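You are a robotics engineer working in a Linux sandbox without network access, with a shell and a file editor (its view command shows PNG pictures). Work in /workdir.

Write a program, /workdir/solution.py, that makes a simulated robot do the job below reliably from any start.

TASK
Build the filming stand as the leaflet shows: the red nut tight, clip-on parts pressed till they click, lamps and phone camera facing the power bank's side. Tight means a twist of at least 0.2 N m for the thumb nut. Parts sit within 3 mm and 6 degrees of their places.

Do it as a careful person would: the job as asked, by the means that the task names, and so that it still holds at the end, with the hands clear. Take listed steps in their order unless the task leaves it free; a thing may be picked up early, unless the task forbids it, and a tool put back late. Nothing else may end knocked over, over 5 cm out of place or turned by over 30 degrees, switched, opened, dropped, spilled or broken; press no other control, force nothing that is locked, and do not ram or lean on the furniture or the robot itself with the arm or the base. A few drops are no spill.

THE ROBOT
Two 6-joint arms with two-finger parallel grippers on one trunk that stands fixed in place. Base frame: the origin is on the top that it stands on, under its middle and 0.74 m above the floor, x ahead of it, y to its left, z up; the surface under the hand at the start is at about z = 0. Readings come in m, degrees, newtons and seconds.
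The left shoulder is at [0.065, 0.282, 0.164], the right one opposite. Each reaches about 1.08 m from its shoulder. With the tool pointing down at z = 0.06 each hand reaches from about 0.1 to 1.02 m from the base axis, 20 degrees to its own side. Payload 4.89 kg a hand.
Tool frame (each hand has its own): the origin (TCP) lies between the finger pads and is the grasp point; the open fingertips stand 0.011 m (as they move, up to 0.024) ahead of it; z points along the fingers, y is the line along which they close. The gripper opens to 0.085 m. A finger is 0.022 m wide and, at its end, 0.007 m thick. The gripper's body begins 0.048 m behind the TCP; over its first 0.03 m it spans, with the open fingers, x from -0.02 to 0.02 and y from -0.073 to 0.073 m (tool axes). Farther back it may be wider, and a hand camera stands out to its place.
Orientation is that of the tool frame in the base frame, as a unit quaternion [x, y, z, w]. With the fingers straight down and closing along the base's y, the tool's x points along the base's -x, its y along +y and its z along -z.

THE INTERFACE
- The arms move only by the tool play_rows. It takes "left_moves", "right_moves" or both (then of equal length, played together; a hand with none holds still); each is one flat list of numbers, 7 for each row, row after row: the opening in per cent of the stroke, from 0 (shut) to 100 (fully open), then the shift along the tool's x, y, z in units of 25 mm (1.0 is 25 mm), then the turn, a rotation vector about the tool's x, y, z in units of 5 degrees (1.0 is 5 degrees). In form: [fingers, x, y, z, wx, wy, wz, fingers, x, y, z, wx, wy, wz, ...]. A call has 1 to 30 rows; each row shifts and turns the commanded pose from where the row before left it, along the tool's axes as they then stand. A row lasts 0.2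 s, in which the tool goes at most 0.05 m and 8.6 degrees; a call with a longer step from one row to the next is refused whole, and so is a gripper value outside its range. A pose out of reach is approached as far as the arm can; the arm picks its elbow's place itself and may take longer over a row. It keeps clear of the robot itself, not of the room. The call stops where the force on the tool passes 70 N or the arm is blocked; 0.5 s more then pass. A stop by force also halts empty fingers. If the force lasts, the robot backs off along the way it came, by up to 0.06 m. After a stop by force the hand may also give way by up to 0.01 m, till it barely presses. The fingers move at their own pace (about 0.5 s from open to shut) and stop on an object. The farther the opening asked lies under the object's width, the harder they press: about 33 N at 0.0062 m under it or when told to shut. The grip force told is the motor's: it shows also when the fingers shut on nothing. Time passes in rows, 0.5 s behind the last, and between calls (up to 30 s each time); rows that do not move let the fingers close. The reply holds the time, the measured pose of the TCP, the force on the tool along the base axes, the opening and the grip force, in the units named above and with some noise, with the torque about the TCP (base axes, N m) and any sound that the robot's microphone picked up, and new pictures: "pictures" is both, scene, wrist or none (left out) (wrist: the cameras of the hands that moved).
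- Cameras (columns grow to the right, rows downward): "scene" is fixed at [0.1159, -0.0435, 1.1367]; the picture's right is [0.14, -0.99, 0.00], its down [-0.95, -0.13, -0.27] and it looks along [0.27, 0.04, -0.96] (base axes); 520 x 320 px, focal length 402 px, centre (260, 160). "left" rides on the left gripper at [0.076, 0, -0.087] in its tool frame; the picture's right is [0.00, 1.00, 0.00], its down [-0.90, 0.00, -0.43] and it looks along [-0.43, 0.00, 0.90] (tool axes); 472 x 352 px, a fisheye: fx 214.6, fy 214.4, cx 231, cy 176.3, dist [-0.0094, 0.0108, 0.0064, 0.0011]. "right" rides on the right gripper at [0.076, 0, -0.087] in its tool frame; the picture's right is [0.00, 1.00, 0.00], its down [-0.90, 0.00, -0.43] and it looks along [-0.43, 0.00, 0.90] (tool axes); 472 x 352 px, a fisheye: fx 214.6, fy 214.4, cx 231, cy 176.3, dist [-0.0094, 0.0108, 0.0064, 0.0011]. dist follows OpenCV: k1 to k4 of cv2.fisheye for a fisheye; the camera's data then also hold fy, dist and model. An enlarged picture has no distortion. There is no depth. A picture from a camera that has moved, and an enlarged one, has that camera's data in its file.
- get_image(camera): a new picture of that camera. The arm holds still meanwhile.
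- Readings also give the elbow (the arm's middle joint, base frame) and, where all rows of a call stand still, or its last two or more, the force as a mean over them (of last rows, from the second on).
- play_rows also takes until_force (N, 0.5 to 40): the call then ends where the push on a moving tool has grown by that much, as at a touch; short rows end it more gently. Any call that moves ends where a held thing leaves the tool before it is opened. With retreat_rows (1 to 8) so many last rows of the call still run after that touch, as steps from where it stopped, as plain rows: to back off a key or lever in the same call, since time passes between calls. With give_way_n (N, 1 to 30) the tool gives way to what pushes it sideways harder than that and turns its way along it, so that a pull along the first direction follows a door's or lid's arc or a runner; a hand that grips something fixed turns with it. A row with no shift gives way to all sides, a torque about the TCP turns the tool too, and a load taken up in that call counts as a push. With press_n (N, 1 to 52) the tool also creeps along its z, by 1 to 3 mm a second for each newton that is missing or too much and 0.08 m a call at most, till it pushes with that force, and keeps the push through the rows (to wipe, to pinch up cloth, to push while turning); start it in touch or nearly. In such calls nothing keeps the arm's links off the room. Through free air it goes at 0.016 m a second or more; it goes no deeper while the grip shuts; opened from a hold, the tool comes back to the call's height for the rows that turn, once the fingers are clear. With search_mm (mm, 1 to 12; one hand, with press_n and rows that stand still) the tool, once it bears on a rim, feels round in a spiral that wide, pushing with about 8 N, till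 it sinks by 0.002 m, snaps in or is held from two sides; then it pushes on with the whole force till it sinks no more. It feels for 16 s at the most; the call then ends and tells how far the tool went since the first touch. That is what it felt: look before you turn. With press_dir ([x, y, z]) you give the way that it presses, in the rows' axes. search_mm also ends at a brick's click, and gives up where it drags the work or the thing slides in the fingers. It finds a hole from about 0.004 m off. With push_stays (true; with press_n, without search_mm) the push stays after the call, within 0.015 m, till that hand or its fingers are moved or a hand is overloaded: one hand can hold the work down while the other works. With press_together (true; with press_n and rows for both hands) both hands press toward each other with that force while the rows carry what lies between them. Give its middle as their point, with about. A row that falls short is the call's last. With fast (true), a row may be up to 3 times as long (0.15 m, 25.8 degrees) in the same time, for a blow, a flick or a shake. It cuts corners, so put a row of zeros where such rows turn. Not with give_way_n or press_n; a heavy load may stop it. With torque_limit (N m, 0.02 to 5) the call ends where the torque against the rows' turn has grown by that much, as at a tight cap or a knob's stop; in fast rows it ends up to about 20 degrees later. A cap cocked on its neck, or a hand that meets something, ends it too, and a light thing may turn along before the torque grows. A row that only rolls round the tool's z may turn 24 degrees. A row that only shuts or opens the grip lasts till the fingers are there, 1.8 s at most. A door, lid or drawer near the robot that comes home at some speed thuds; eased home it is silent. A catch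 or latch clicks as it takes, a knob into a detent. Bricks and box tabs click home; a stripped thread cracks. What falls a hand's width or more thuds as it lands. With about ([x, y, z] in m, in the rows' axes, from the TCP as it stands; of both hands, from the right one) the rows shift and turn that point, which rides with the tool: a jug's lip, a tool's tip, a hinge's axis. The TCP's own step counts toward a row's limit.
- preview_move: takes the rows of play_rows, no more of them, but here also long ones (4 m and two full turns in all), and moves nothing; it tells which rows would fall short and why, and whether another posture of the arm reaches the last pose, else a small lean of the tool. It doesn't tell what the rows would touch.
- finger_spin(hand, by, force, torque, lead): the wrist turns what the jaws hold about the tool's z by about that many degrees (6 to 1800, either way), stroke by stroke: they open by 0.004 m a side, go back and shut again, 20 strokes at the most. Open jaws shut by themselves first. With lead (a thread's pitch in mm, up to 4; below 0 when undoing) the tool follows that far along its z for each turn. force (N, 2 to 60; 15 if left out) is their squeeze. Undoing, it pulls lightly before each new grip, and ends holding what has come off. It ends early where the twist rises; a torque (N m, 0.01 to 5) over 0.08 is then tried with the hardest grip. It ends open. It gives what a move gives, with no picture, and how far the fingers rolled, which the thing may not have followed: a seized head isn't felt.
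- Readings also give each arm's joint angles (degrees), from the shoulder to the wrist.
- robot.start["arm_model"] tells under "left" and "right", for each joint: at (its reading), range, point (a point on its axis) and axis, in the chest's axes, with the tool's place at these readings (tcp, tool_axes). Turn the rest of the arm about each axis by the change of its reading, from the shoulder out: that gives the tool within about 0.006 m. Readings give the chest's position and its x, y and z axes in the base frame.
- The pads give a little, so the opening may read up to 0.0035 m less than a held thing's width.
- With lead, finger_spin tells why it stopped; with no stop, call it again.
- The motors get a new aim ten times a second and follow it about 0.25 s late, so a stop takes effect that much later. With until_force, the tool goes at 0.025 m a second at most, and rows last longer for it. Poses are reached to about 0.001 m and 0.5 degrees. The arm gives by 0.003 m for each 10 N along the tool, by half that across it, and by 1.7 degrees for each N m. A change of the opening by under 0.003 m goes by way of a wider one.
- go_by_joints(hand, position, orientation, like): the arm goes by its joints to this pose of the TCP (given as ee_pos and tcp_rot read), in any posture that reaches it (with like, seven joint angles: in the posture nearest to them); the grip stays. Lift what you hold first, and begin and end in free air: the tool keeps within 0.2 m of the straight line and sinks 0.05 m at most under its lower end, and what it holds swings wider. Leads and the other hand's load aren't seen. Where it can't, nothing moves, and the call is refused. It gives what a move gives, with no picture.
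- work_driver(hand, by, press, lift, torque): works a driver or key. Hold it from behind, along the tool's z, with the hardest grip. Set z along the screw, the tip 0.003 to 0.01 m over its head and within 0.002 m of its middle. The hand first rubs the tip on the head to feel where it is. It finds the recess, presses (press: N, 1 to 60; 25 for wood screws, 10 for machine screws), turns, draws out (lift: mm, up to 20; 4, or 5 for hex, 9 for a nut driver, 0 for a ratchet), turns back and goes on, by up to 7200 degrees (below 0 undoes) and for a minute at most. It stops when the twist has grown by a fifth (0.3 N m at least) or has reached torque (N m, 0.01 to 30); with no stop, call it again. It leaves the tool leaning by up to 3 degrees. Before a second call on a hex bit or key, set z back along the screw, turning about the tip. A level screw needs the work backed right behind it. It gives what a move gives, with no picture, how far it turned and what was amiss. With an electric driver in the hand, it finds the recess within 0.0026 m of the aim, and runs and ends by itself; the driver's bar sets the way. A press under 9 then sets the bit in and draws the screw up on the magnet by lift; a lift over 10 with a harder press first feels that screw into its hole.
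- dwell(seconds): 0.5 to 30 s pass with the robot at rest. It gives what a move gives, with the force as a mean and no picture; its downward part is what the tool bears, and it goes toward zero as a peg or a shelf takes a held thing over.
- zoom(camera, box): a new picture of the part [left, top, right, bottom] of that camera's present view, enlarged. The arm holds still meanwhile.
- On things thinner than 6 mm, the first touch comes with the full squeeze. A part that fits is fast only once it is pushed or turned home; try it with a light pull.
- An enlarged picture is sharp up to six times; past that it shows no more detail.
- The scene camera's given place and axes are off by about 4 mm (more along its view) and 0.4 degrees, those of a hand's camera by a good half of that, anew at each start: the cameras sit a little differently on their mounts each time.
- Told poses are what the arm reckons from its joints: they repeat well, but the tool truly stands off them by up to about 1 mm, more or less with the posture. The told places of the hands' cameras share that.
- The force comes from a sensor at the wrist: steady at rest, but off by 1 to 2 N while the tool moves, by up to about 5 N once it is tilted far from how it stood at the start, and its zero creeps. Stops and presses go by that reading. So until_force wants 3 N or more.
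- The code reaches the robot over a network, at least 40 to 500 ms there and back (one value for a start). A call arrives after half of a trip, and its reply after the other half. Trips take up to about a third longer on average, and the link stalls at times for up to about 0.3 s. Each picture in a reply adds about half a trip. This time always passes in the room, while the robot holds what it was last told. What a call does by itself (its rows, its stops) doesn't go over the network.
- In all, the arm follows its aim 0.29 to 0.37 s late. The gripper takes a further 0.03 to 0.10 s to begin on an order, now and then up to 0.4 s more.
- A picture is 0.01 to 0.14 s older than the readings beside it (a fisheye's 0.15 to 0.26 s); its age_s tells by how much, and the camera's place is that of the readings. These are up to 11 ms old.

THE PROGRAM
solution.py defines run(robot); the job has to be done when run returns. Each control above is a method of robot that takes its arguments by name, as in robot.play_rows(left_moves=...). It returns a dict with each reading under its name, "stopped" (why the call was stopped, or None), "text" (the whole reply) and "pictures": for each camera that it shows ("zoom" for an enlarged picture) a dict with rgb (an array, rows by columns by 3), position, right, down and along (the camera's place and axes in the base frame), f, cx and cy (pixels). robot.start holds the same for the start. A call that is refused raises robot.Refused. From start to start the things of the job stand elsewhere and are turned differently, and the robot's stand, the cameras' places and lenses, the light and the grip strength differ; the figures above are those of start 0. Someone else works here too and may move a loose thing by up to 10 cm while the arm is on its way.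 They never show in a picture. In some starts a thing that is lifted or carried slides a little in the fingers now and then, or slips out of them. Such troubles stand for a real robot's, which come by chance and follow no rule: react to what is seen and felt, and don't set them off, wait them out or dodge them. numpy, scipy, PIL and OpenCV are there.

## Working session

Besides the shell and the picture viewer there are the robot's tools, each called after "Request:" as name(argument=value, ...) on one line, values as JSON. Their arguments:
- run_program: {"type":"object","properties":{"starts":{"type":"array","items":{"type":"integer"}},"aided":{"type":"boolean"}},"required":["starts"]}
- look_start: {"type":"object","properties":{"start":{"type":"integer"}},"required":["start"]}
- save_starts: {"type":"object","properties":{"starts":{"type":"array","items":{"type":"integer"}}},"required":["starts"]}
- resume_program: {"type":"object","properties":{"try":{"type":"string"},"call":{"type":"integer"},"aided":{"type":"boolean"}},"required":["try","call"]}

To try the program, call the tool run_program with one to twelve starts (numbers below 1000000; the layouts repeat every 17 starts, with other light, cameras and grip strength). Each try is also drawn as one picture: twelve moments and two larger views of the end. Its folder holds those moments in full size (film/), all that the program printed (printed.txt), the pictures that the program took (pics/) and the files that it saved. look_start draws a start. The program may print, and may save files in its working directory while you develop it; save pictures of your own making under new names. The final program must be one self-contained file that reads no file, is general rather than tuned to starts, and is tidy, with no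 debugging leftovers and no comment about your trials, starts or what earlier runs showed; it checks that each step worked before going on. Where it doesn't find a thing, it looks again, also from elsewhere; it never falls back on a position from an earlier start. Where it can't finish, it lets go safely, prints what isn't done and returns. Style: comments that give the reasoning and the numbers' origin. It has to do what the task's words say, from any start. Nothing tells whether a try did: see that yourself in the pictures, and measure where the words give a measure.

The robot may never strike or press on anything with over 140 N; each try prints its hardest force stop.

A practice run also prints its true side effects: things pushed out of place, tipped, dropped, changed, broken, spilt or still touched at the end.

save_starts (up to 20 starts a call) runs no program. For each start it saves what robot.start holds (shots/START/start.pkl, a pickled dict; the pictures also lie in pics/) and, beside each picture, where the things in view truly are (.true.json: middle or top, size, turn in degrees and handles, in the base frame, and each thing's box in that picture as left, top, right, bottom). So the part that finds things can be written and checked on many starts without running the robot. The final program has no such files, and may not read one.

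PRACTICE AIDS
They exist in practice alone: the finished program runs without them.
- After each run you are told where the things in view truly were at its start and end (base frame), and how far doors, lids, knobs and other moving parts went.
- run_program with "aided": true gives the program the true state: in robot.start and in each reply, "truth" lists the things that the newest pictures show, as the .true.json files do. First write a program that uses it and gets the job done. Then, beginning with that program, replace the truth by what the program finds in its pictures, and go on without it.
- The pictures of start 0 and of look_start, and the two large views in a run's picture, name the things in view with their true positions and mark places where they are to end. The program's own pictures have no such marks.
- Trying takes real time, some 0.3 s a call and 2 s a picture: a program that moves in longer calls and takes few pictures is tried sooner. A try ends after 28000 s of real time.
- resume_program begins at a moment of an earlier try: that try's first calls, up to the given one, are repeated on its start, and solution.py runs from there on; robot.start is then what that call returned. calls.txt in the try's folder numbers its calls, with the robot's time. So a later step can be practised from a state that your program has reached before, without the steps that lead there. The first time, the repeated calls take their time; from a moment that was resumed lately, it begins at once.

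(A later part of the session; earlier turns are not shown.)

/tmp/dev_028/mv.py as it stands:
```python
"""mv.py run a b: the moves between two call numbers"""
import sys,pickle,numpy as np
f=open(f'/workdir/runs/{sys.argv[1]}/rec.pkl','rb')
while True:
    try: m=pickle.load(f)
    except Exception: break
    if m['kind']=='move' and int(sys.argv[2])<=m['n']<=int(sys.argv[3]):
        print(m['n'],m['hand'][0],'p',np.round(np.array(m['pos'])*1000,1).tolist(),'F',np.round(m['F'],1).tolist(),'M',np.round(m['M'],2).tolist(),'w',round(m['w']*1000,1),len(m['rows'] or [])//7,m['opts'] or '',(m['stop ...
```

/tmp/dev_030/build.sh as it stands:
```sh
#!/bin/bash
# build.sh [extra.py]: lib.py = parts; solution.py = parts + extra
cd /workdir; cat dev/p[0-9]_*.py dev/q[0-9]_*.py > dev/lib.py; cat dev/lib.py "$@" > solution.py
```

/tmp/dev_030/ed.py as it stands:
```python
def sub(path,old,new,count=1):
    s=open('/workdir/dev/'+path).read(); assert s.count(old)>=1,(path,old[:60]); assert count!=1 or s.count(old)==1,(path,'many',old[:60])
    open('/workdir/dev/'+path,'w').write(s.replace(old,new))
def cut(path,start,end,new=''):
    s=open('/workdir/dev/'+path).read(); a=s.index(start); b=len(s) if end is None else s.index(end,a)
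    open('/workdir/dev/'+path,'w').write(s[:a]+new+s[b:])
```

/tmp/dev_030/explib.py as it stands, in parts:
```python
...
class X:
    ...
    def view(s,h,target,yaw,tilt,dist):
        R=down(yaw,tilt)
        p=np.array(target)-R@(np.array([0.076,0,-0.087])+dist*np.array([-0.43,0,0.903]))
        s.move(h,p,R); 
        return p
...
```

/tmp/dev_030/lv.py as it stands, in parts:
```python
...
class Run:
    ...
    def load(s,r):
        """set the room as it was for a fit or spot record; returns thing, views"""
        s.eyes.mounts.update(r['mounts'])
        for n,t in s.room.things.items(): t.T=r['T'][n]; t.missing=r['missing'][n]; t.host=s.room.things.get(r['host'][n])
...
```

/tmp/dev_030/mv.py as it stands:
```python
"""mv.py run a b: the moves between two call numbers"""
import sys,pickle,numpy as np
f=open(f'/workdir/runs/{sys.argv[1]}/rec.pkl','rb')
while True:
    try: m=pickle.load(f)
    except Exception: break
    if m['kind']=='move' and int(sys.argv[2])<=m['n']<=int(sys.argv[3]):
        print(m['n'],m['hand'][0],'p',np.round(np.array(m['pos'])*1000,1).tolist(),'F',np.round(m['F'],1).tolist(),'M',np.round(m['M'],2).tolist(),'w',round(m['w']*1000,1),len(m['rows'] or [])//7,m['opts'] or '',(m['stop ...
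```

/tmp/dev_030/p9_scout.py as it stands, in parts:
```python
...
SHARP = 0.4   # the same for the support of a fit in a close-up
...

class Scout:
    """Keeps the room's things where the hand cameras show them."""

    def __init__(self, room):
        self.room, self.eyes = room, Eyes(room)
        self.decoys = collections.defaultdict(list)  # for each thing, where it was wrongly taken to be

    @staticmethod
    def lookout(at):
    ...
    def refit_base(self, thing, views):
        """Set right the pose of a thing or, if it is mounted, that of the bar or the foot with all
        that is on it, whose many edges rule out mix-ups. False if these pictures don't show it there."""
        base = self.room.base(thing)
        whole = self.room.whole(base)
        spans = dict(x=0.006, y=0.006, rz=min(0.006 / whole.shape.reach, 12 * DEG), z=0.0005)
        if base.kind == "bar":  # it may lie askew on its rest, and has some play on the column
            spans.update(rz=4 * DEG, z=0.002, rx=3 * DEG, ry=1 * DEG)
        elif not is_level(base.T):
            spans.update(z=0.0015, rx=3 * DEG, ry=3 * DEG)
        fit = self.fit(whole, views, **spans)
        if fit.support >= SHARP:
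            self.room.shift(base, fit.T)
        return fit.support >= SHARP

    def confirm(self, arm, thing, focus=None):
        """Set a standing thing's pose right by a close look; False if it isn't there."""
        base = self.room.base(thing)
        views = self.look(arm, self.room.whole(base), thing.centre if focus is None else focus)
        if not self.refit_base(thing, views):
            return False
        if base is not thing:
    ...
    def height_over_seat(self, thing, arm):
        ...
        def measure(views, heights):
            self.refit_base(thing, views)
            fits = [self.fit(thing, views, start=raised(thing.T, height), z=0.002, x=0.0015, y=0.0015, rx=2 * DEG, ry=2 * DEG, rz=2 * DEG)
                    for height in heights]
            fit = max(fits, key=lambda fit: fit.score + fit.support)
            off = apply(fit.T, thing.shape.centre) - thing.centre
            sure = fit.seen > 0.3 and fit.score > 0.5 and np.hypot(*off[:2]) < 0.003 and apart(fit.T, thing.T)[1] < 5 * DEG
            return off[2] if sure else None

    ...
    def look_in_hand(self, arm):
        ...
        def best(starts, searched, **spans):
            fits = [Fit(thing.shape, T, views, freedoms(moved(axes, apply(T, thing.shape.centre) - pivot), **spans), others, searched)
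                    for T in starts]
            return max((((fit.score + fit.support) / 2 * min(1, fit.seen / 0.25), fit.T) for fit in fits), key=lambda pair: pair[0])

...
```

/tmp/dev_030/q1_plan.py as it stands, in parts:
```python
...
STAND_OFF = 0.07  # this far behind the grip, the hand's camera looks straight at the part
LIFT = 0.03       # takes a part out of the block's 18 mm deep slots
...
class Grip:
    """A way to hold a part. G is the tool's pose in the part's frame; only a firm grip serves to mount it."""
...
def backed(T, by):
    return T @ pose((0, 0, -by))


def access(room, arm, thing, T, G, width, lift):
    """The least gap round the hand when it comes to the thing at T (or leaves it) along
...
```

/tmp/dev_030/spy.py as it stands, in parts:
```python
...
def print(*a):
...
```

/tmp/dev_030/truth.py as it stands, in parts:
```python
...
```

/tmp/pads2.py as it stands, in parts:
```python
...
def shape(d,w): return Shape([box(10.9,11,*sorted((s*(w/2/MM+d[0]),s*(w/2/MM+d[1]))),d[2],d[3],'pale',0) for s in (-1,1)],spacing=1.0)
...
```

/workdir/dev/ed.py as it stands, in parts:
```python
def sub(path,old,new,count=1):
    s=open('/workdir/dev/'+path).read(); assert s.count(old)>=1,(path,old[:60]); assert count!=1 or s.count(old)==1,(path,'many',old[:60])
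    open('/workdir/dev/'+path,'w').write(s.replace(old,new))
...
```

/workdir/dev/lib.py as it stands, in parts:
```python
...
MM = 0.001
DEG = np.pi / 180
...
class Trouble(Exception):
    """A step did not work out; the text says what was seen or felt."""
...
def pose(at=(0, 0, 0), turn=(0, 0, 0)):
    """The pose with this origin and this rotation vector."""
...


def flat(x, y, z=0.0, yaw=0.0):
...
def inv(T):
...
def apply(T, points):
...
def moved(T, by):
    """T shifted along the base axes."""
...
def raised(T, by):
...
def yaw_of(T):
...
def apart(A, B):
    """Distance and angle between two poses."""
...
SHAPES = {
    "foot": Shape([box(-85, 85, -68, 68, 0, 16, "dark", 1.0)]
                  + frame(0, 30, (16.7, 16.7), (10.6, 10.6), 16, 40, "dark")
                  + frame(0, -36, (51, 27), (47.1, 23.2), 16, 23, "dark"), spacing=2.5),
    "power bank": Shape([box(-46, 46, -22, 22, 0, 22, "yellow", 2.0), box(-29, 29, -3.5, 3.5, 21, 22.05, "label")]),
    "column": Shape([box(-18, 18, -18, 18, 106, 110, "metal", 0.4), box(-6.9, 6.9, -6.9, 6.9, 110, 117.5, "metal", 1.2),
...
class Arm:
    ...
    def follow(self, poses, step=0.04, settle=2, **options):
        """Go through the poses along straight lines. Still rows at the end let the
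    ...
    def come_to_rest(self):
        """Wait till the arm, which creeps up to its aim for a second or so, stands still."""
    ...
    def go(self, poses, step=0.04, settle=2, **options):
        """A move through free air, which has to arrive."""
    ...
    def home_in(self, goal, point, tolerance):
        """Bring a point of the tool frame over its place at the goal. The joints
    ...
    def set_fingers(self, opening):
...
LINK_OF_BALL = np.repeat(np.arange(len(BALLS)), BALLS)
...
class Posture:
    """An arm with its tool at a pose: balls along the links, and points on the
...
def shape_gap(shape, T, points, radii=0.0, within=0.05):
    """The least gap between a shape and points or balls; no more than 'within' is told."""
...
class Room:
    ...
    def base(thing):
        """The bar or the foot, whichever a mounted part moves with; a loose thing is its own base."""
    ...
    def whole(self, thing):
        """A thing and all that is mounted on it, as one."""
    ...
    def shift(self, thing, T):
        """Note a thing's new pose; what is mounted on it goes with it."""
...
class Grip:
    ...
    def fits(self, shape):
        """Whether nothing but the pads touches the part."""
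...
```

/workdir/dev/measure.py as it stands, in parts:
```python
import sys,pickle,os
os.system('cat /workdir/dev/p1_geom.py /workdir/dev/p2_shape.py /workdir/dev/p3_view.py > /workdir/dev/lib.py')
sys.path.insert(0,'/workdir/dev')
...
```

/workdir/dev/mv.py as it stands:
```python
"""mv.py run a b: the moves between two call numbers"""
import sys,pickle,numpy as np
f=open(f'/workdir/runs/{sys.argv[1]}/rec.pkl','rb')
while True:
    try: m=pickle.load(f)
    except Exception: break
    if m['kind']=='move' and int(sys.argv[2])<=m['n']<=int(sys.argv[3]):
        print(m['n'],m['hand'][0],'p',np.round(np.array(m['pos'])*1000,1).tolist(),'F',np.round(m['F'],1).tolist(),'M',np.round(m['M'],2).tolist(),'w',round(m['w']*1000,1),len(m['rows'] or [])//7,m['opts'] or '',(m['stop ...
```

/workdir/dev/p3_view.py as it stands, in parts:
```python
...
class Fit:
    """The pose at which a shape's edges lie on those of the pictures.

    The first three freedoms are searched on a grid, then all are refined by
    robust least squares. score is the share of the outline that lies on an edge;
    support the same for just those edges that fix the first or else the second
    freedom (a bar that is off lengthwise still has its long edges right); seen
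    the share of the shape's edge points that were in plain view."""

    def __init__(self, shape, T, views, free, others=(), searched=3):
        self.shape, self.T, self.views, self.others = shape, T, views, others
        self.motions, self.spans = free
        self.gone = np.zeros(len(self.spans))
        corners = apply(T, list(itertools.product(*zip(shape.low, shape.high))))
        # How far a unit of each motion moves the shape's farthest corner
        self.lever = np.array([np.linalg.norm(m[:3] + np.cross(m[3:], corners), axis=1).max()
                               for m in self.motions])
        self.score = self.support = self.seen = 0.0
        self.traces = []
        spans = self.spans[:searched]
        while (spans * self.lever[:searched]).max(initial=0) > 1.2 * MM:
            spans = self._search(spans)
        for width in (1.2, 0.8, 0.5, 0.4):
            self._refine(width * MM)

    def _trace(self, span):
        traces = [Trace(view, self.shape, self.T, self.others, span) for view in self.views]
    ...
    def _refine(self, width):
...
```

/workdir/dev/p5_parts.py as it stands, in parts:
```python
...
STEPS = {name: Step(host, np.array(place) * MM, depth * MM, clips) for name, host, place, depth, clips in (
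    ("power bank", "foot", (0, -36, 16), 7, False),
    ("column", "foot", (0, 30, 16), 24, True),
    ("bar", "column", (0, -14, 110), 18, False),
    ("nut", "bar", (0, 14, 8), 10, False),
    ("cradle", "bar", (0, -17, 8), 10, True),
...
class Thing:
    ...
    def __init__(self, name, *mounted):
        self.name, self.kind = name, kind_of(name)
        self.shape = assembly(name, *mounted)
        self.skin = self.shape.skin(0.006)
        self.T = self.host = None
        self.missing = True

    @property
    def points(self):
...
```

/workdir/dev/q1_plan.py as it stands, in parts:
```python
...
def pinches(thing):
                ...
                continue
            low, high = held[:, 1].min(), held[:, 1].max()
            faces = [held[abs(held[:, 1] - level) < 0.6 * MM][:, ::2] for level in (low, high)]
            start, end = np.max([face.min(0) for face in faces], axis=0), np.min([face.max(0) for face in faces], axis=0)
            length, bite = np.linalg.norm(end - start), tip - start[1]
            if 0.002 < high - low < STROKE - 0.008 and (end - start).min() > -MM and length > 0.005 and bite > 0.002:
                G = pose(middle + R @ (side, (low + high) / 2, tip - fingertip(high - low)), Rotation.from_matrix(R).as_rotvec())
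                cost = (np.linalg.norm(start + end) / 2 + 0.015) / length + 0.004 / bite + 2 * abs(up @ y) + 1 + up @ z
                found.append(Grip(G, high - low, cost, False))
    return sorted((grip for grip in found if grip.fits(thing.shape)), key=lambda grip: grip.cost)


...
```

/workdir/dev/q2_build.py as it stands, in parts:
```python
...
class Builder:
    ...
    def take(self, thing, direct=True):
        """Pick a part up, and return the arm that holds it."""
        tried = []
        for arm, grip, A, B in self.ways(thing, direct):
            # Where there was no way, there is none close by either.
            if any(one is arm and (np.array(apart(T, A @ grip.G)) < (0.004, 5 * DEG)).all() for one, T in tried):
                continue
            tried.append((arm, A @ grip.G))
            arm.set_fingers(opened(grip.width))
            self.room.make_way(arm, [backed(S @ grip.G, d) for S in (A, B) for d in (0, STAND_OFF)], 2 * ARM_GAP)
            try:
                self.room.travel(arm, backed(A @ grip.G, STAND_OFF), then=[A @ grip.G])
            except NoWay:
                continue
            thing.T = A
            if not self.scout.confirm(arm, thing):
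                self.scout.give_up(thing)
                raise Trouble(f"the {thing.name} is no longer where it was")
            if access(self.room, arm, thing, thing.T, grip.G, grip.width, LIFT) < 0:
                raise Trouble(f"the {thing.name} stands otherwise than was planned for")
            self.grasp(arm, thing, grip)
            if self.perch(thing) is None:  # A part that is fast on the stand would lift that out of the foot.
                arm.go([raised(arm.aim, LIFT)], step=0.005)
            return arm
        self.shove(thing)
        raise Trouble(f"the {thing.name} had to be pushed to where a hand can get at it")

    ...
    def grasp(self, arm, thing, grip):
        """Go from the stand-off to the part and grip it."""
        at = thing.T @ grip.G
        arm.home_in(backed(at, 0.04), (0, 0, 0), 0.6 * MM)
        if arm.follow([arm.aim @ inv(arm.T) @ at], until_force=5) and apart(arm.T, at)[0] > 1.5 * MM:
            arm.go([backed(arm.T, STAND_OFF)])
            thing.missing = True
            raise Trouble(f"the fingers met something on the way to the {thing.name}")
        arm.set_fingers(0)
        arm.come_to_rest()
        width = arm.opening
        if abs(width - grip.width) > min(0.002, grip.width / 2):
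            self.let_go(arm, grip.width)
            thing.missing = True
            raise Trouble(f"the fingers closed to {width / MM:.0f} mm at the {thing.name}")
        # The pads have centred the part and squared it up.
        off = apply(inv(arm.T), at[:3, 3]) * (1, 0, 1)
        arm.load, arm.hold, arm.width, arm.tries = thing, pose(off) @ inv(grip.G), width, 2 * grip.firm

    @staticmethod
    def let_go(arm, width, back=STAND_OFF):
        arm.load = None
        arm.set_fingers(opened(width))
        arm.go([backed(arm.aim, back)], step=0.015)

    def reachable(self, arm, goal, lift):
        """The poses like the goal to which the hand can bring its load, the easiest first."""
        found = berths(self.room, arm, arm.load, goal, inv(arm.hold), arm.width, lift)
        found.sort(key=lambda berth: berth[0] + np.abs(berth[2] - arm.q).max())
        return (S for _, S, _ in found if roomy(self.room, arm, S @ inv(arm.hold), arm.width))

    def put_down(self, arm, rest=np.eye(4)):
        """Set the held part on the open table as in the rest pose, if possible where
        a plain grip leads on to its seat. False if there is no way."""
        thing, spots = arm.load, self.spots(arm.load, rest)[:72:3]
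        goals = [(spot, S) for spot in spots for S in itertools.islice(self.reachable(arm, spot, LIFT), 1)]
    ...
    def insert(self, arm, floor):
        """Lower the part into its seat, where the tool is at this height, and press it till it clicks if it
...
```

```bash
cd /workdir; export OMP_NUM_THREADS=1 OPENBLAS_NUM_THREADS=1; cp -r dev /tmp/dev_031; grep -n "fit.score + fit.support\|score + " dev/p*.py dev/q*.py | cut -c1-170; cat > /tmp/e.py <<'E'
import sys; sys.path.insert(0,'/workdir/dev')
from ed import *
sub('p3_view.py','''        for width in (1.2, 0.8, 0.5, 0.4):
            self._refine(width * MM)
''','''        for width in (1.2, 0.8, 0.5, 0.4):
            self._refine(width * MM)
        self.merit = (self.score + self.support) / 2
''')
sub('p3_view.py','''    the share of the shape's edge points that were in plain view."""''','''    the share of the shape's edge points that were in plain view; merit the mean of the first two."""''')
sub('p9_scout.py','''        fit = self.fit(whole, views, **spans)
        if fit.support >= SHARP:
            self.room.shift(base, fit.T)
''','''        fit = self.fit(whole, views, **spans)
        # The search may stick at a shadow's edge, or overlook a thin part's short ends; so it is begun again round about.
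        shifts = np.array([(0, 0), (2, 0), (-2, 0), (4, 0), (-4, 0), (0, 3), (0, -3)]) @ flat(0, 0, 0, yaw_of(base.T))[:3, :2].T
        again = [self.fit(whole, views, moved(base.T, shift * MM), **dict(spans, x=0.002, y=0.002)) for shift in shifts]
        fit = surpassed(fit, again + [self.fit(whole, views, fit.T, **spans)], 0.05)
        if base.name in STEPS and not base.host:  # From afar, one that has fallen looks much the same either way up.
            turned = [fit.T @ pose(whole.shape.centre, np.pi * axis) @ pose(-whole.shape.centre) for axis in np.eye(3)]
            fit = surpassed(fit, [self.fit(whole, views, T, **spans) for T in turned], 0.12)
        if fit.support >= SHARP:
            self.room.shift(base, fit.T)
''')
sub('p9_scout.py','''class Scout:''','''def surpassed(fit, rivals, margin):
    """The best of the rivals if its merit is higher by this margin, or else the fit itself."""
    best = max(rivals, key=lambda rival: rival.merit)
    return best if best.merit > fit.merit + margin else fit


class Scout:''')
sub('p9_scout.py','max(fits, key=lambda fit: fit.score + fit.support)','max(fits, key=lambda fit: fit.merit)')
sub('p9_scout.py','max((((fit.score + fit.support) / 2 * min(1, fit.seen / 0.25), fit.T) for fit in fits)','max(((fit.merit * min(1, fit.seen / 0.25), fit.T) for fit in fits)')
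sub('q2_build.py','''            if access(self.room, arm, thing, thing.T, grip.G, grip.width, LIFT) < 0:''','''            if apart(A, thing.T)[1] > 30 * DEG or access(self.room, arm, thing, thing.T, grip.G, grip.width, LIFT) < 0:''')
cut('q2_build.py','''        at = thing.T @ grip.G
        arm.home_in(backed''','''        # The pads have centred''','''        at = thing.T @ grip.G
        # A filter that lies flat shows the pads less edge than the tool may stand off, so their tips are set to bear on the table.
        goal = raised(at, -0.0015 * (np.ptp(thing.points[:, 2]) < 0.005))
        arm.home_in(backed(goal, 0.04), (0, 0, 0), 0.6 * MM)
        if arm.follow([arm.aim @ inv(arm.T) @ goal], until_force=5) and apart(arm.T, goal)[0] > 1.5 * MM:
            arm.go([backed(arm.T, STAND_OFF)])
            raise self.miss(thing, grip, f"the fingers met something on the way to the {thing.name}")
        # They press their hardest at 6.2 mm under the width. Shutting on after a miss would drive their tips into the table.
        arm.set_fingers(grip.width - 0.0065)
        arm.come_to_rest()
        width = arm.opening
        if abs(width - grip.width) > min(0.002, grip.width / 2):
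            self.let_go(arm, grip.width)
            raise self.miss(thing, grip, f"the fingers closed to {width / MM:.0f} mm at the {thing.name}")
        arm.set_fingers(0)
''')
sub('q2_build.py','''    @staticmethod
    def let_go(''','''    @staticmethod
    def miss(thing, grip, why):
        """Note that a grip has failed, so that the part is looked for and another kind of pinch preferred."""
        thing.missing = True
        thing.misses.append((grip.width, (thing.T @ grip.G)[2, 2]))
        return Trouble(why)

    @staticmethod
    def let_go(''')
sub('p5_parts.py','''        self.missing = True
''','''        self.missing = True
        self.misses = []  # for each grip on it that failed, its width and how steep the fingers stood
''')
sub('q1_plan.py','''                found.append(Grip(G, high - low, cost, False))''','''                cost += 1.5 * sum(abs(width - high + low) < 0.003 and abs(steep - up @ z) < 0.05 for width, steep in thing.misses)
                found.append(Grip(G, high - low, cost, False))''')
E
cat dev/ed.py; python3 /tmp/e.py; sed -n '/    def grasp/,/    def reachable/p' dev/q2_build.py
```

```text
dev/p9_scout.py:193:            fit = max(fits, key=lambda fit: fit.score + fit.support)
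dev/p9_scout.py:218:            return max((((fit.score + fit.support) / 2 * min(1, fit.seen / 0.25), fit.T) for fit in fits), key=lambda pair: pair[0])
def sub(path,old,new,count=1):
    s=open('/workdir/dev/'+path).read(); assert s.count(old)>=1,(path,old[:60]); assert count!=1 or s.count(old)==1,(path,'many',old[:60])
    open('/workdir/dev/'+path,'w').write(s.replace(old,new))
def cut(path,start,end,new=''):
    s=open('/workdir/dev/'+path).read(); a=s.index(start); b=len(s) if end is None else s.index(end,a)
    open('/workdir/dev/'+path,'w').write(s[:a]+new+s[b:])
    def grasp(self, arm, thing, grip):
        """Go from the stand-off to the part and grip it."""
        at = thing.T @ grip.G
        # A filter that lies flat shows the pads less edge than the tool may stand off, so their tips are set to bear on the table.
        goal = raised(at, -0.0015 * (np.ptp(thing.points[:, 2]) < 0.005))
        arm.home_in(backed(goal, 0.04), (0, 0, 0), 0.6 * MM)
        if arm.follow([arm.aim @ inv(arm.T) @ goal], until_force=5) and apart(arm.T, goal)[0] > 1.5 * MM:
            arm.go([backed(arm.T, STAND_OFF)])
            raise self.miss(thing, grip, f"the fingers met something on the way to the {thing.name}")
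        # They press their hardest at 6.2 mm under the width. Shutting on after a miss would drive their tips into the table.
        arm.set_fingers(grip.width - 0.0065)
        arm.come_to_rest()
        width = arm.opening
        if abs(width - grip.width) > min(0.002, grip.width / 2):
            self.let_go(arm, grip.width)
            raise self.miss(thing, grip, f"the fingers closed to {width / MM:.0f} mm at the {thing.name}")
        arm.set_fingers(0)
        # The pads have centred the part and squared it up.
        off = apply(inv(arm.T), at[:3, 3]) * (1, 0, 1)
        arm.load, arm.hold, arm.width, arm.tries = thing, pose(off) @ inv(grip.G), width, 2 * grip.firm

    @staticmethod
    def miss(thing, grip, why):
        """Note that a grip has failed, so that the part is looked for and another kind of pinch preferred."""
        thing.missing = True
        thing.misses.append((grip.width, (thing.T @ grip.G)[2, 2]))
        return Trouble(why)

    @staticmethod
    def let_go(arm, width, back=STAND_OFF):
        arm.load = None
        arm.set_fingers(opened(width))
        arm.go([backed(arm.aim, back)], step=0.015)

    def reachable(self, arm, goal, lift):
```

```bash
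cd /workdir; export OMP_NUM_THREADS=1 OPENBLAS_NUM_THREADS=1; python3 - <<'E'
import sys; sys.path.insert(0,'/workdir/dev')
from ed import *
sub('q2_build.py','arm.set_fingers(grip.width - 0.0065)','arm.set_fingers(grip.width - 0.0065 if grip.width > 0.01 else 0)')
E
grep -v ' preview ' runs/031_start102/log.txt | awk '/DROP column/{f=1} /== bar/{f=0} f' | cut -c1-170 | head -40; echo; grep -v ' preview ' runs/031_start104/log.txt | awk '/DROP cradle/{f=1} /== micro/{f=0} f' | cut -c1-170 | head -30;  echo; grep -v ' preview ' runs/031_start105/log.txt | awk '/DROP left lamp/{f=1} /== right/{f=0} f' | cut -c1-170 | head -30; grep -h "inserted" runs/031_*/log.txt | awk '{print $3}' | sort -n | tr '\n' ' ' | head -c 900; grep -h "twist" runs/031_*/log.txt | tr '\n' ' '
```

```text
DROP column from [0.341, 0.162, 0.127] 7/12
!! Trying again: the column slipped out of the fingers.
   truth column [([0.325, 0.245, 0.015], 105.0, 'tilt', 86, [-0.008, 0.038])] noted [0.341, 0.162, 0.127]
  spot column [[0.1, 0.17], [0.84, 0.65]] 3v True [0.325, 0.246, 0.015] yaw 105 lean 86 truth [([0.325, 0.245, 0.015], 105.0, 'tilt', 86, [-0.008, 0.038])]
  spot column [[-0.0, -0.0], [0.96, 0.61]] 6v True [0.325, 0.246, 0.015] yaw 105 lean 86 truth [([0.325, 0.245, 0.015], 105.0, 'tilt', 86, [-0.008, 0.038])]
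  look9 column: [0.1, 0.1, -1.0] [-0.1, -0.1, 0.1] score 0.68 sup 0.64 seen 1.00 f913
  picked column left tilt 75/11 firm #176 w35.9 F[0.2, 0.4, 1.0]
  look10 column held: True [-0.2, -0.0, 0.0] [0.0, -0.0, -0.0] score 0.70 sup 0.62 seen 0.66 fit 2/11
  look11 foot+: [-0.4, -0.2, -0.0] [0.0, 0.0, -0.7] score 0.65 sup 0.39 seen 0.08 f954
  look12 column held: True [0.1, 0.0, -0.0] [0.0, -0.0, -0.0] score 0.62 sup 0.61 seen 0.65 fit 2/11
  look13 foot+: [-4.3, -0.8, 0.0] [0.0, 0.0, 0.4] score 0.00 sup 0.00 seen 0.00 f943
  look14 column held: True [0.0, 0.0, -0.1] [0.0, -0.0, -0.0] score 0.66 sup 0.62 seen 0.65 fit 2/11
  look15 foot+: [0.0, 0.0, 0.0] [0.0, 0.0, 0.0] score 0.00 sup 0.00 seen 0.00 f978
!! Trying again: the column and its place can't be made out.
   truth foot [([0.326, 0.092, 0.02], -178.0, 'tilt', 0, [0.0, 0.04])] noted [0.326, 0.092, 0.02]
  spot foot [[1.16, 0.64]] 3v True [0.326, 0.092, 0.02] yaw -178 lean 0 truth [([0.326, 0.092, 0.02], -178.0, 'tilt', 0, [0.0, 0.04])]
  spot foot [[1.36, 0.66]] 6v True [0.326, 0.092, 0.02] yaw -178 lean 0 truth [([0.326, 0.092, 0.02], -178.0, 'tilt', 0, [0.0, 0.04])]
  look16 column held: True [0.1, -0.0, -0.0] [0.0, -0.0, -0.0] score 0.73 sup 0.64 seen 0.65 fit 2/11
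  look17 foot+: [-0.8, -0.7, 0.0] [0.0, 0.0, -0.1] score 0.68 sup 0.47 seen 0.08 f943
   #312 t541 l  p[342.3, 63.3, 130.3] F[0.9, -3.3, 5.0] M[0.18, 0.07, -0.18] w35.9  ['snap']
  inserted: left 0.0 off [0.7, -0.7, -0.0] [0.2, 0.2, 0.0]
   new keys {'the left wrist leant on something, up to 5 N': ''}
  look18 foot+: [0.1, 0.6, 0.1] [0.0, 0.0, -0.4] score 0.77 sup 0.73 seen 0.50 f914
  look19 column: [-0.4, -0.1, -0.2] [-0.1, 0.4, 0.2] score 0.80 sup 0.80 seen 0.87 f914

DROP cradle from [0.246, 0.209, 0.171] 10/22
   #317 t553 r  p[246.2, 209.1, 193.3] F[-0.8, -0.1, 0.9] M[0.01, -0.09, 0.0] w32.0  ['thud']
!! Trying again: the cradle slipped out of the fingers.
   truth cradle [([0.256, 0.197, 0.01], -133.0, 'tilt', 90, [0.0, 0.02])] noted [0.246, 0.209, 0.171]
  spot cradle [[0.87, 0.41], [1.54, 0.63]] 3v True [0.256, 0.197, 0.01] yaw -133 lean 90 truth [([0.256, 0.197, 0.01], -133.0, 'tilt', 90, [0.0, 0.02])]
  spot cradle [[0.72, 0.3], [1.51, 0.58]] 6v True [0.256, 0.198, 0.01] yaw -133 lean 90 truth [([0.256, 0.197, 0.01], -133.0, 'tilt', 90, [0.0, 0.02])]
  look22 cradle: [0.1, -0.2, 0.4] [0.0, -0.1, -0.0] score 0.91 sup 0.89 seen 1.00 f919
  picked cradle left tilt 90/0 firm #362 w72.0 F[1.1, 0.8, 0.2]
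  look23 cradle held: True [0.1, 0.0, -0.3] [0.0, -0.1, -0.0] score 0.94 sup 0.94 seen 0.91 fit 2/10
  put down False 365
  hand over... 365
  look24 cradle held: True [0.0, 0.0, -0.0] [0.0, -0.1, 0.0] score 0.95 sup 0.95 seen 0.91 fit 2/10
  picked cradle right tilt 0/34 firm #386 w20.0 F[2.7, -6.0, -1.1]
  handed True 391
  look25 cradle held: True [-0.2, 0.0, -0.3] [0.0, 0.0, -0.0] score 0.87 sup 0.84 seen 0.85 fit 2/10
  look26 bar+: [0.8, 0.5, -0.6] [-0.4, 0.1, 0.2] score 0.81 sup 0.72 seen 0.60 f1134
   #414 t754 r  p[347.6, -28.9, 172.6] F[-0.3, 0.3, 1.8] M[0.19, -0.16, -0.01] w20.0  ['snap']
  inserted: left 0.0 off [-0.4, 0.1, 1.0] [0.2, -0.3, -0.2]
  look27 bar+: [-0.2, 0.1, 0.4] [-0.9, 0.0, -0.0] score 0.86 sup 0.78 seen 0.38 f1000
  look28 cradle: [-0.0, -0.1, 0.1] [-0.2, -0.2, 0.2] score 0.86 sup 0.73 seen 0.75 f1000

DROP left lamp from [0.212, -0.218, 0.199] 21/28
!! Trying again: the left lamp slipped out of the fingers.
   truth left lamp [([0.212, -0.217, 0.167], 46.0, 'tilt', 0, [0.134, 0.2]), ([0.43, -0.365, 0.033], -35.0, 'tilt', 0, [0.0, 0.066])] noted [0.212, -0.218, 0.199]
  spot left lamp [[0.45, 0.61], [0.56, 0.62]] 3v True [0.212, -0.217, 0.168] yaw 46 lean 0 truth [([0.212, -0.217, 0.167], 46.0, 'tilt', 0, [0.134, 0.2]), ([0.43, -0.365,
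  spot left lamp [[0.02, 0.03], [0.83, 0.61]] 6v True [0.212, -0.218, 0.168] yaw 46 lean 0 truth [([0.212, -0.217, 0.167], 46.0, 'tilt', 0, [0.134, 0.2]), ([0.43, -0.365,
  look37 left lamp: [0.1, -0.4, -0.2] [0.0, 0.0, -0.2] score 0.92 sup 0.90 seen 0.86 f1190
  picked left lamp right tilt 0/0 firm #571 w54.0 F[0.1, 0.7, 2.8]
  look38 left lamp held: True [0.0, 0.0, 0.1] [-0.0, 0.1, 0.0] score 0.75 sup 0.76 seen 0.82 fit 2/10
  look39 bar+: [0.1, -0.0, -0.3] [0.1, 0.2, 0.1] score 0.75 sup 0.70 seen 0.53 f1183
   #598 t1092 r  p[196.6, -191.0, 193.5] F[-0.8, -1.2, 3.8] M[-0.03, -0.17, 0.01] w54.0  ['snap']
  inserted: left 0.0 off [0.5, -0.5, -0.6] [0.1, -0.2, 0.0]
  look40 bar+: [0.2, -0.1, -0.3] [-0.2, -0.2, -0.0] score 0.86 sup 0.86 seen 0.22 f1190
  look41 left lamp: [0.1, 0.1, -0.1] [0.1, -0.1, 0.1] score 0.85 sup 0.86 seen 0.86 f1190
-1000.0 -1.4 -1.3 -1.3 -1.2 -1.1 -0.7 -0.7 -0.7 -0.7 -0.6 -0.3 -0.3 -0.3 -0.3 -0.2 -0.2 -0.2 -0.1 -0.1 -0.1 -0.0 0.0 0.0 0.0 0.0 0.0 0.0 0.0 0.0 0.0 0.0 0.0 0.0 0.0 0.0 0.0 0.0 0.0 0.0 0.0 0.0 0.0 0.0 0.0 0.0 0.0 0.0 0.0 0.0 0.0 0.0 0.0 0.0 0.0 0.0 0.0 0.0 0.0 0.0 0.0 0.0 0.0 0.0 0.0 0.0 0.0 0.0 0.0 0.2 0.3 0.4 0.4 0.4 0.4 0.5 0.5 0.7 0.7 0.8 0.8 0.9 1.0 1.3 3.7 4.0 6.4 6.8 6.8 7.0 7.1 7.4 7.7 8.3   twist 0.25 455   twist 0.27 447   twist 0.26 288   twist 0.27 409   twist 0.26 328   twist 0.27 354   twist 0.30 297   twist 0.29 332 
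```

```bash
cd /workdir; grep -H "new keys" runs/02[4-9]_*/log.txt runs/03*_*/log.txt | grep -v "truth'" | sed 's/runs.//; s/.log.txt: *new keys//' | cut -c1-150 | head -40; python3 dev/mv.py 031_start102 296 318 | cut -c1-150; grep -n "leant" runs/031_start102/calls.txt | head -3
```

```text
024_start51 {'left hand would fall short': 'row 1, 2, 3 (row 1: the arm would meet the other arm; short by 0.566 m and 35.0 '}
024_start52 {'left hand would fall short': 'row 5, 6, 7, 8, 9 (row 5: the arm would meet the other arm; short by 0.045 m and'}
024_start53 {'right hand would fall short': 'row 6, 7, 8, 9, 10, 11, 12, 13 (row 6: the arm would meet the other arm; short b'}
024_start53 {'left hand would fall short': 'row 6, 7, 8, 9, 10 (row 6: the arm would meet the other arm; short by 0.044 m an'}
024_start55 {'left hand would fall short': "row 9, 10 (row 9: the arm would meet the robot's body; short by 0.019 m and 0.0 "}
024_start55 {'right hand would fall short': "row 30 (row 30: the arm would meet the robot's body; short by 0.015 m and 0.0 de"}
024_start57 {'right hand would fall short': "row 7, 8 (row 7: the arm would meet the robot's body; short by 0.005 m and 0.0 d"}
024_start57 {'left hand would fall short': 'row 6, 7 (row 6: the arm would meet the other arm; short by 0.066 m and 20.0 deg'}
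024_start58 {'right hand would fall short': "row 11 (row 11: the arm would meet the robot's body; short by 0.003 m and 0.0 de"}
024_start60 {'right hand would fall short': 'row 3, 4, 5, 6, 7, 8, 9 (row 3: the arm would meet the other arm; short by 0.05 '}
025_start61 {'right hand would fall short': 'row 7, 8, 9, 10, 11 (row 7: the arm would meet the other arm; short by 0.034 m a'}
025_start61 {'left hand would fall short': 'row 3, 4, 5, 6, 7, 8, 9, 10 (row 3: the arm would meet the other arm; short by 0'}
025_start62 {'right hand would fall short': 'row 9, 10, 11, 12, 13 (row 9: the arm would meet the other arm; short by 0.056 m'}
025_start62 {'left hand would fall short': 'row 10, 11, 12 (row 10: the arm would meet the other arm; short by 0.04 m and 5.'}
025_start64 {'right hand would fall short': 'row 7, 8 (row 7: the arm would meet the other arm; short by 0.022 m and 6.0 degr'}
025_start65 {'left hand would fall short': 'row 7, 8, 9, 10 (row 7: the arm would meet the other arm; short by 0.017 m and 2'}
025_start66 {'right hand would fall short': 'row 7, 8, 9, 10, 11, 12 (row 7: the arm would meet the other arm; short by 0.066'}
025_start67 {'right hand would fall short': 'row 1, 2, 3 (row 1: the arm would meet the other arm; short by 0.48 m and 18.0 d'}
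025_start67 {'left hand would fall short': 'row 2, 3, 4, 5, 6, 7, 8, 9 (row 2: the arm would meet the other arm; short by 0.'}
025_start68 {'left hand would fall short': 'row 1, 2, 3 (row 1: the arm would meet the other arm; short by 0.151 m and 20.0 '}
025_start69 {'left hand would fall short': 'row 7, 8, 9, 10, 11, 12, 13 (row 7: the arm would meet the other arm; short by 0'}
025_start70 {'right hand would fall short': 'row 9, 10, 11, 12 (row 9: the arm would meet the other arm; short by 0.026 m and'}
025_start70 {'left hand would fall short': 'row 8, 9, 10, 11, 12 (row 8: the arm would meet the other arm; short by 0.057 m '}
025_start73 {'left hand would fall short': 'row 1, 2, 3 (row 1: the arm would meet the other arm; short by 0.407 m and 77.0 '}
031_start102 {'the left wrist leant on something, up to 5 N': ''}
031_start106 {'stops so far': '1, the hardest at 70 N'}
296 l p [341.6, 64.0, 159.1] F [2.6, -1.4, -0.4] M [0.04, -0.01, -0.25] w 35.9 4   
297 l p [341.6, 64.0, 159.1] F [2.5, -1.4, -0.3] M [0.04, -0.02, -0.22] w 35.9 3   
298 l p [342.2, 63.4, 151.7] F [2.6, -1.2, -0.1] M [0.04, -0.03, -0.19] w 35.9 18 {'until_force': 3.5}  
299 l p [342.2, 63.4, 151.6] F [2.8, -1.1, -0.1] M [0.03, -0.03, -0.19] w 35.9 1   
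300 l p [342.4, 63.7, 143.8] F [2.0, -0.3, 0.2] M [0.15, 0.03, -0.2] w 35.9 18 {'until_force': 3.5}  
301 l p [342.4, 63.7, 143.8] F [2.0, -0.4, 0.1] M [0.16, 0.02, -0.22] w 35.9 1   
302 l p [342.6, 63.8, 137.9] F [2.2, -0.6, -0.2] M [0.12, 0.04, -0.2] w 35.9 18 {'until_force': 3.5}  
303 l p [342.6, 63.8, 137.9] F [2.3, -0.7, -0.4] M [0.12, 0.04, -0.24] w 35.9 1   
304 l p [342.7, 63.8, 132.8] F [2.3, -0.3, -0.0] M [0.12, -0.01, -0.21] w 35.9 15 {'until_force': 3.5}  
305 l p [342.7, 63.8, 132.8] F [2.3, -0.4, -0.3] M [0.12, 0.02, -0.21] w 35.9 1   
306 l p [342.7, 63.8, 132.8] F [2.3, -0.4, -0.3] M [0.11, 0.04, -0.19] w 35.9 4   
307 l p [342.9, 63.4, 131.8] F [1.3, 0.6, 0.6] M [0.22, 0.11, -0.19] w 35.9 4   
308 l p [342.7, 63.8, 131.6] F [1.6, -0.8, 0.2] M [0.07, 0.09, -0.21] w 35.9 4   
309 l p [342.7, 63.8, 131.6] F [1.9, -0.7, 0.2] M [0.06, 0.11, -0.15] w 35.9 4   
310 l p [342.7, 63.8, 131.3] F [2.3, -0.9, 3.4] M [0.05, 0.1, -0.18] w 35.9 4   
311 l p [342.8, 63.8, 131.2] F [2.3, -0.9, 4.1] M [0.05, 0.08, -0.19] w 35.9 4   
312 l p [342.3, 63.3, 130.3] F [0.9, -3.3, 5.0] M [0.18, 0.07, -0.18] w 35.9 4   snap
313 l p [342.3, 63.3, 130.3] F [0.6, -3.5, 0.8] M [0.19, 0.08, -0.16] w 35.9 3   
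314 l p [342.8, 63.9, 130.1] F [2.0, -1.6, 0.5] M [0.04, 0.02, -0.19] w 48.0 1   
315 l p [410.6, 66.2, 149.6] F [2.6, -1.1, 1.0] M [0.02, 0.03, -0.22] w 48.0 7   
316 l p [410.5, 66.2, 149.4] F [2.4, -1.0, 0.6] M [0.01, 0.02, -0.17] w 48.0 1   
318 l p [410.5, 66.2, 149.3] F [2.4, -1.0, 0.5] M [0.01, 0.03, -0.19] w 62.0 1   
```

```bash
cd /workdir; export OMP_NUM_THREADS=1 OPENBLAS_NUM_THREADS=1; dev/build.sh dev/truth.py dev/spy.py dev/x_run.py; cat > /tmp/a.py <<'E'
import sys; sys.path.insert(0,'/workdir/dev')
from lv import *
R=Run('031_start102'); R.load(R.fits[17]); arm=R.room.arms['left']
for m in R.of('move'):
    if m['n'] in (297,312,314,315):
        T=pose(m['pos'],Rotation.from_quat(m['rot']).as_rotvec()); p=Posture(arm,T,m['w'])
        out=[]
        for n,t in R.room.things.items():
            for L in range(1,8):
                b=p.links[LINK_OF_BALL==L]; g=shape_gap(t.shape,t.T,b[:,:3],b[:,3])
                if g<0.03: out.append((n,L,round(g/MM)))
        print(m['n'],np.round(p.q/DEG),'table',[round((p.links[LINK_OF_BALL==L,2]-p.links[LINK_OF_BALL==L,3]).min()/MM) for L in range(1,8)],out)
print([ (v['n'],[k for k in v['arms']['left'] if 'lean' in k]) for v in R.of('view') if 290<v['n']<330])
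E
timeout 250 python3 /tmp/a.py | head -c 2000; cat dev/p4_kin.py | sed -n 1,50p; sed -n '308,320p' runs/031_start102/calls.txt | cut -c1-200
```

```text
297 [21. 34. 86. 47. 67.  7.] table [102, 112, 456, 277, 276, 180, 154] []
312 [21. 36. 87. 50. 67.  7.] table [102, 112, 446, 247, 246, 150, 124] []
314 [21. 36. 87. 50. 67.  7.] table [102, 112, 446, 247, 246, 151, 124] []
315 [19. 42. 74. 42. 69.  6.] table [102, 112, 420, 267, 266, 170, 144] [('leaflet', 7, 20)]
[(317, []), (325, []), (326, [])]
# ----------------------------------------------------------------------------
# The arm's kinematics and its outline
# ----------------------------------------------------------------------------

class Linkage:
    """Closed-form kinematics of one arm, elbow up, with the lengths that the
    robot's arm model gives. The left arm is the right one's mirror image."""

    def __init__(self, start, hand):
        model = start["arm_model"][hand]
        point = np.array(model["point"])
        across = np.array(model["axis"][1])
        self.mirror = np.array([1.0, -1.0 if hand == "left" else 1.0, 1.0])
        self.base = point[0] + start["chest position"]

        def in_plane(v):
            return np.linalg.norm(v - (v @ across) * across)

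        self.upper = in_plane(point[3] - point[1])
        self.fore = in_plane(point[4] - point[3])
        self.offset = abs((point[5] - point[0]) @ across)
        self.wrist = abs((point[6] - point[5]) @ model["axis"][5])
        self.tool = abs((np.array(model["tcp"]) - point[5]) @ model["axis"][6])
        self.limits = np.delete(np.array(model["range"]), 2, axis=0) * DEG

    def joints(self, T):
        """The six joint angles for a tool pose, or None where it is out of reach."""
        x, z = T[:3, 0] * self.mirror, T[:3, 2] * self.mirror
        w = (T[:3, 3] - self.base) * self.mirror - self.tool * z
        radius = np.hypot(w[0], w[1])
        # Within 2 cm of the dead cylinder round the base the first joint races.
        if radius < self.offset + 0.02:
            return None
        swing = np.arctan2(w[1], w[0]) - np.arcsin(self.offset / radius)
        out = np.array([np.cos(swing), np.sin(swing), 0])
        side = np.array([-out[1], out[0], 0])
        z_out, z_side = z @ out, z @ side
        pitch = np.arctan2(-z_out, -z[2])
        link = np.cos(pitch) * out - np.array([0, 0, np.sin(pitch)])
        r, h = w @ out - self.wrist * np.cos(pitch), w[2] + self.wrist * np.sin(pitch)
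        bend = (r * r + h * h - self.upper ** 2 - self.fore ** 2) / (2 * self.upper * self.fore)
        if abs(bend) > 0.98 or abs(z_side) > 0.95:
            return None
        elbow = np.arccos(bend)
        lift = np.arctan2(r, h) - np.arctan2(self.fore * np.sin(elbow), self.upper + self.fore * bend)
        roll = np.arctan2(-np.cross(link, x) @ z, -link @ x)
        q = np.array([swing, lift, elbow, lift + elbow - pitch, np.arccos(z_side), roll])
        inside = (q > self.limits[:, 0] + 3 * DEG) & (q < self.limits[:, 1] - 3 * DEG)
        return q if inside.all() else None

308 534.7 s play_rows
309 536.2 s play_rows
310 537.7 s play_rows
311 539.2 s play_rows
312 540.7 s play_rows
313 542.0 s play_rows
314 543.2 s play_rows
315 545.3 s play_rows
316 546.2 s play_rows
317 546.3 s zoom
318 548.8 s play_rows
319 549.0 s preview_move
320 554.7 s play_rows
```

```bash
cd /workdir; export OMP_NUM_THREADS=1 OPENBLAS_NUM_THREADS=1; cat > /tmp/a.py <<'E'
import sys,glob; sys.path.insert(0,'/workdir/dev')
from lv import *
for d in sorted(glob.glob('runs/031_*')+glob.glob('runs/030_*')):
    R=Run(d); T=R.fits[0]['T']['leaflet']; ts=R.start['truth']; ts=sum([v if isinstance(v,list) else v['things'] for v in ts.values()],[]) if isinstance(ts,dict) else ts
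    t=[t for t in ts if t['name']=='leaflet']
    if t: t=t[0]; print(d[-3:],np.round((apply(T,SHAPES['leaflet'].centre)-t['centre'])/MM),round(yaw_of(T)/DEG-t['yaw'],1),t.get('size'),t.get('tilt'),t['foot_top_z'])
R=Run('031_start102'); R.load(R.fits[17]); arm=R.room.arms['left']
m=[m for m in R.of('move') if m['n']==315][0]
T=pose(m['pos'],Rotation.from_quat(m['rot']).as_rotvec()); p=Posture(arm,T,m['w']); print(np.round(p.links[LINK_OF_BALL>5],3)); L=R.room.things['leaflet']; print(np.round(apply(inv(L.T),p.links[LINK_OF_BALL>5,:3]),3)); print(shape_gap(L.shape,L.T,p.hand,within=0.1))
E
timeout 250 python3 /tmp/a.py | head -c 3000; sed -n 50,77p dev/p4_kin.py
```

```text
100 [10. -4. -7.] -1.0 [0.42, 0.193, 0.265] 0 [0.0, 0.265]
101 [ 6. -4. -7.] 0.1 [0.42, 0.193, 0.265] 0 [0.0, 0.265]
t93 [ 9. -2. -7.] -1.1 [0.42, 0.193, 0.265] 0 [0.0, 0.265]
t94 [ 7.  3. -7.] 1.1 [0.42, 0.193, 0.265] 0 [0.0, 0.265]
t95 [ 7.  3. -7.] 0.4 [0.42, 0.193, 0.265] 0 [0.0, 0.265]
t96 [ 6.  1. -7.] 0.1 [0.42, 0.193, 0.265] 0 [0.0, 0.265]
t97 [ 8.  1. -7.] -0.2 [0.42, 0.193, 0.265] 0 [0.0, 0.265]
t98 [ 5.  2. -7.] -0.1 [0.42, 0.193, 0.265] 0 [0.0, 0.265]
102 [ 5.  4. -7.] -0.4 [0.42, 0.193, 0.265] 0 [0.0, 0.265]
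103 [ 6. -1. -7.] -0.4 [0.42, 0.193, 0.265] 0 [0.0, 0.265]
104 [ 5.  1. -7.] 0.6 [0.42, 0.193, 0.265] 0 [0.0, 0.265]
105 [ 7.  3. -7.] 0.3 [0.42, 0.193, 0.265] 0 [0.0, 0.265]
106 [ 7. -0. -6.] -0.2 [0.42, 0.193, 0.265] 0 [0.0, 0.265]
107 [ 7. -1. -7.] 0.1 [0.42, 0.193, 0.265] 0 [0.0, 0.265]
108 [ 4.  1. -7.] -0.1 [0.42, 0.193, 0.265] 0 [0.0, 0.265]
109 [ 7.  3. -7.] -0.2 [0.42, 0.193, 0.265] 0 [0.0, 0.265]
[[0.614 0.086 0.324 0.043]
 [0.621 0.084 0.296 0.043]
 [0.629 0.081 0.268 0.043]
 [0.636 0.078 0.241 0.043]
 [0.644 0.076 0.213 0.043]
 [0.663 0.077 0.218 0.043]
 [0.634 0.075 0.21  0.043]
 [0.605 0.074 0.203 0.043]
 [0.577 0.073 0.195 0.043]
 [0.548 0.072 0.187 0.043]]
[[0.082 0.28  0.164]
 [0.084 0.262 0.142]
 [0.086 0.243 0.12 ]
 [0.089 0.225 0.098]
 [0.091 0.207 0.076]
 [0.089 0.222 0.063]
 [0.092 0.199 0.082]
 [0.094 0.176 0.101]
 [0.097 0.153 0.12 ]
 [0.099 0.13  0.139]]
0.09565529759102087

    def forward(self, q):
        """The tool pose and the links as capsules (end, end, radius). The radii
        are those of the arm's housings as the scene camera shows them."""
        up = np.array([0, 0, 1.0])
        out = np.array([np.cos(q[0]), np.sin(q[0]), 0])
        side = np.array([-out[1], out[0], 0])
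        elbow = self.upper * (np.sin(q[1]) * out + np.cos(q[1]) * up)
        wrist = elbow + self.fore * (np.sin(q[1] + q[2]) * out + np.cos(q[1] + q[2]) * up)
        pitch = q[1] + q[2] - q[3]
        link = np.cos(pitch) * out - np.sin(pitch) * up
        z = np.cos(q[4]) * side - np.sin(q[4]) * (np.sin(pitch) * out + np.cos(pitch) * up)
        x = -np.cos(q[5]) * link - np.sin(q[5]) * np.cross(z, link)
        knuckle = wrist + self.offset * side
        centre = knuckle + self.wrist * link
        ends = np.array([
            (-0.15 * up, 0.02 * up), (0.04 * side, 0.158 * side),
            (0.138 * side, elbow + 0.138 * side), (elbow + 0.02 * side, elbow + 0.15 * side),
            (elbow + 0.007 * side, wrist + 0.007 * side), (wrist - 0.013 * side, knuckle),
            (knuckle - 0.015 * link, centre), (centre - 0.02 * z, centre + 0.1 * z)])
        radii = np.array([0.064, 0.062, 0.052, 0.06, 0.042, 0.043, 0.043, 0.043])
        T = np.eye(4)
        x, z = x * self.mirror, z * self.mirror
        T[:3, :3] = np.array([x, np.cross(z, x), z]).T
        T[:3, 3] = (centre + self.tool * z * self.mirror) * self.mirror + self.base
        return T, ends * self.mirror + self.base, radii
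```

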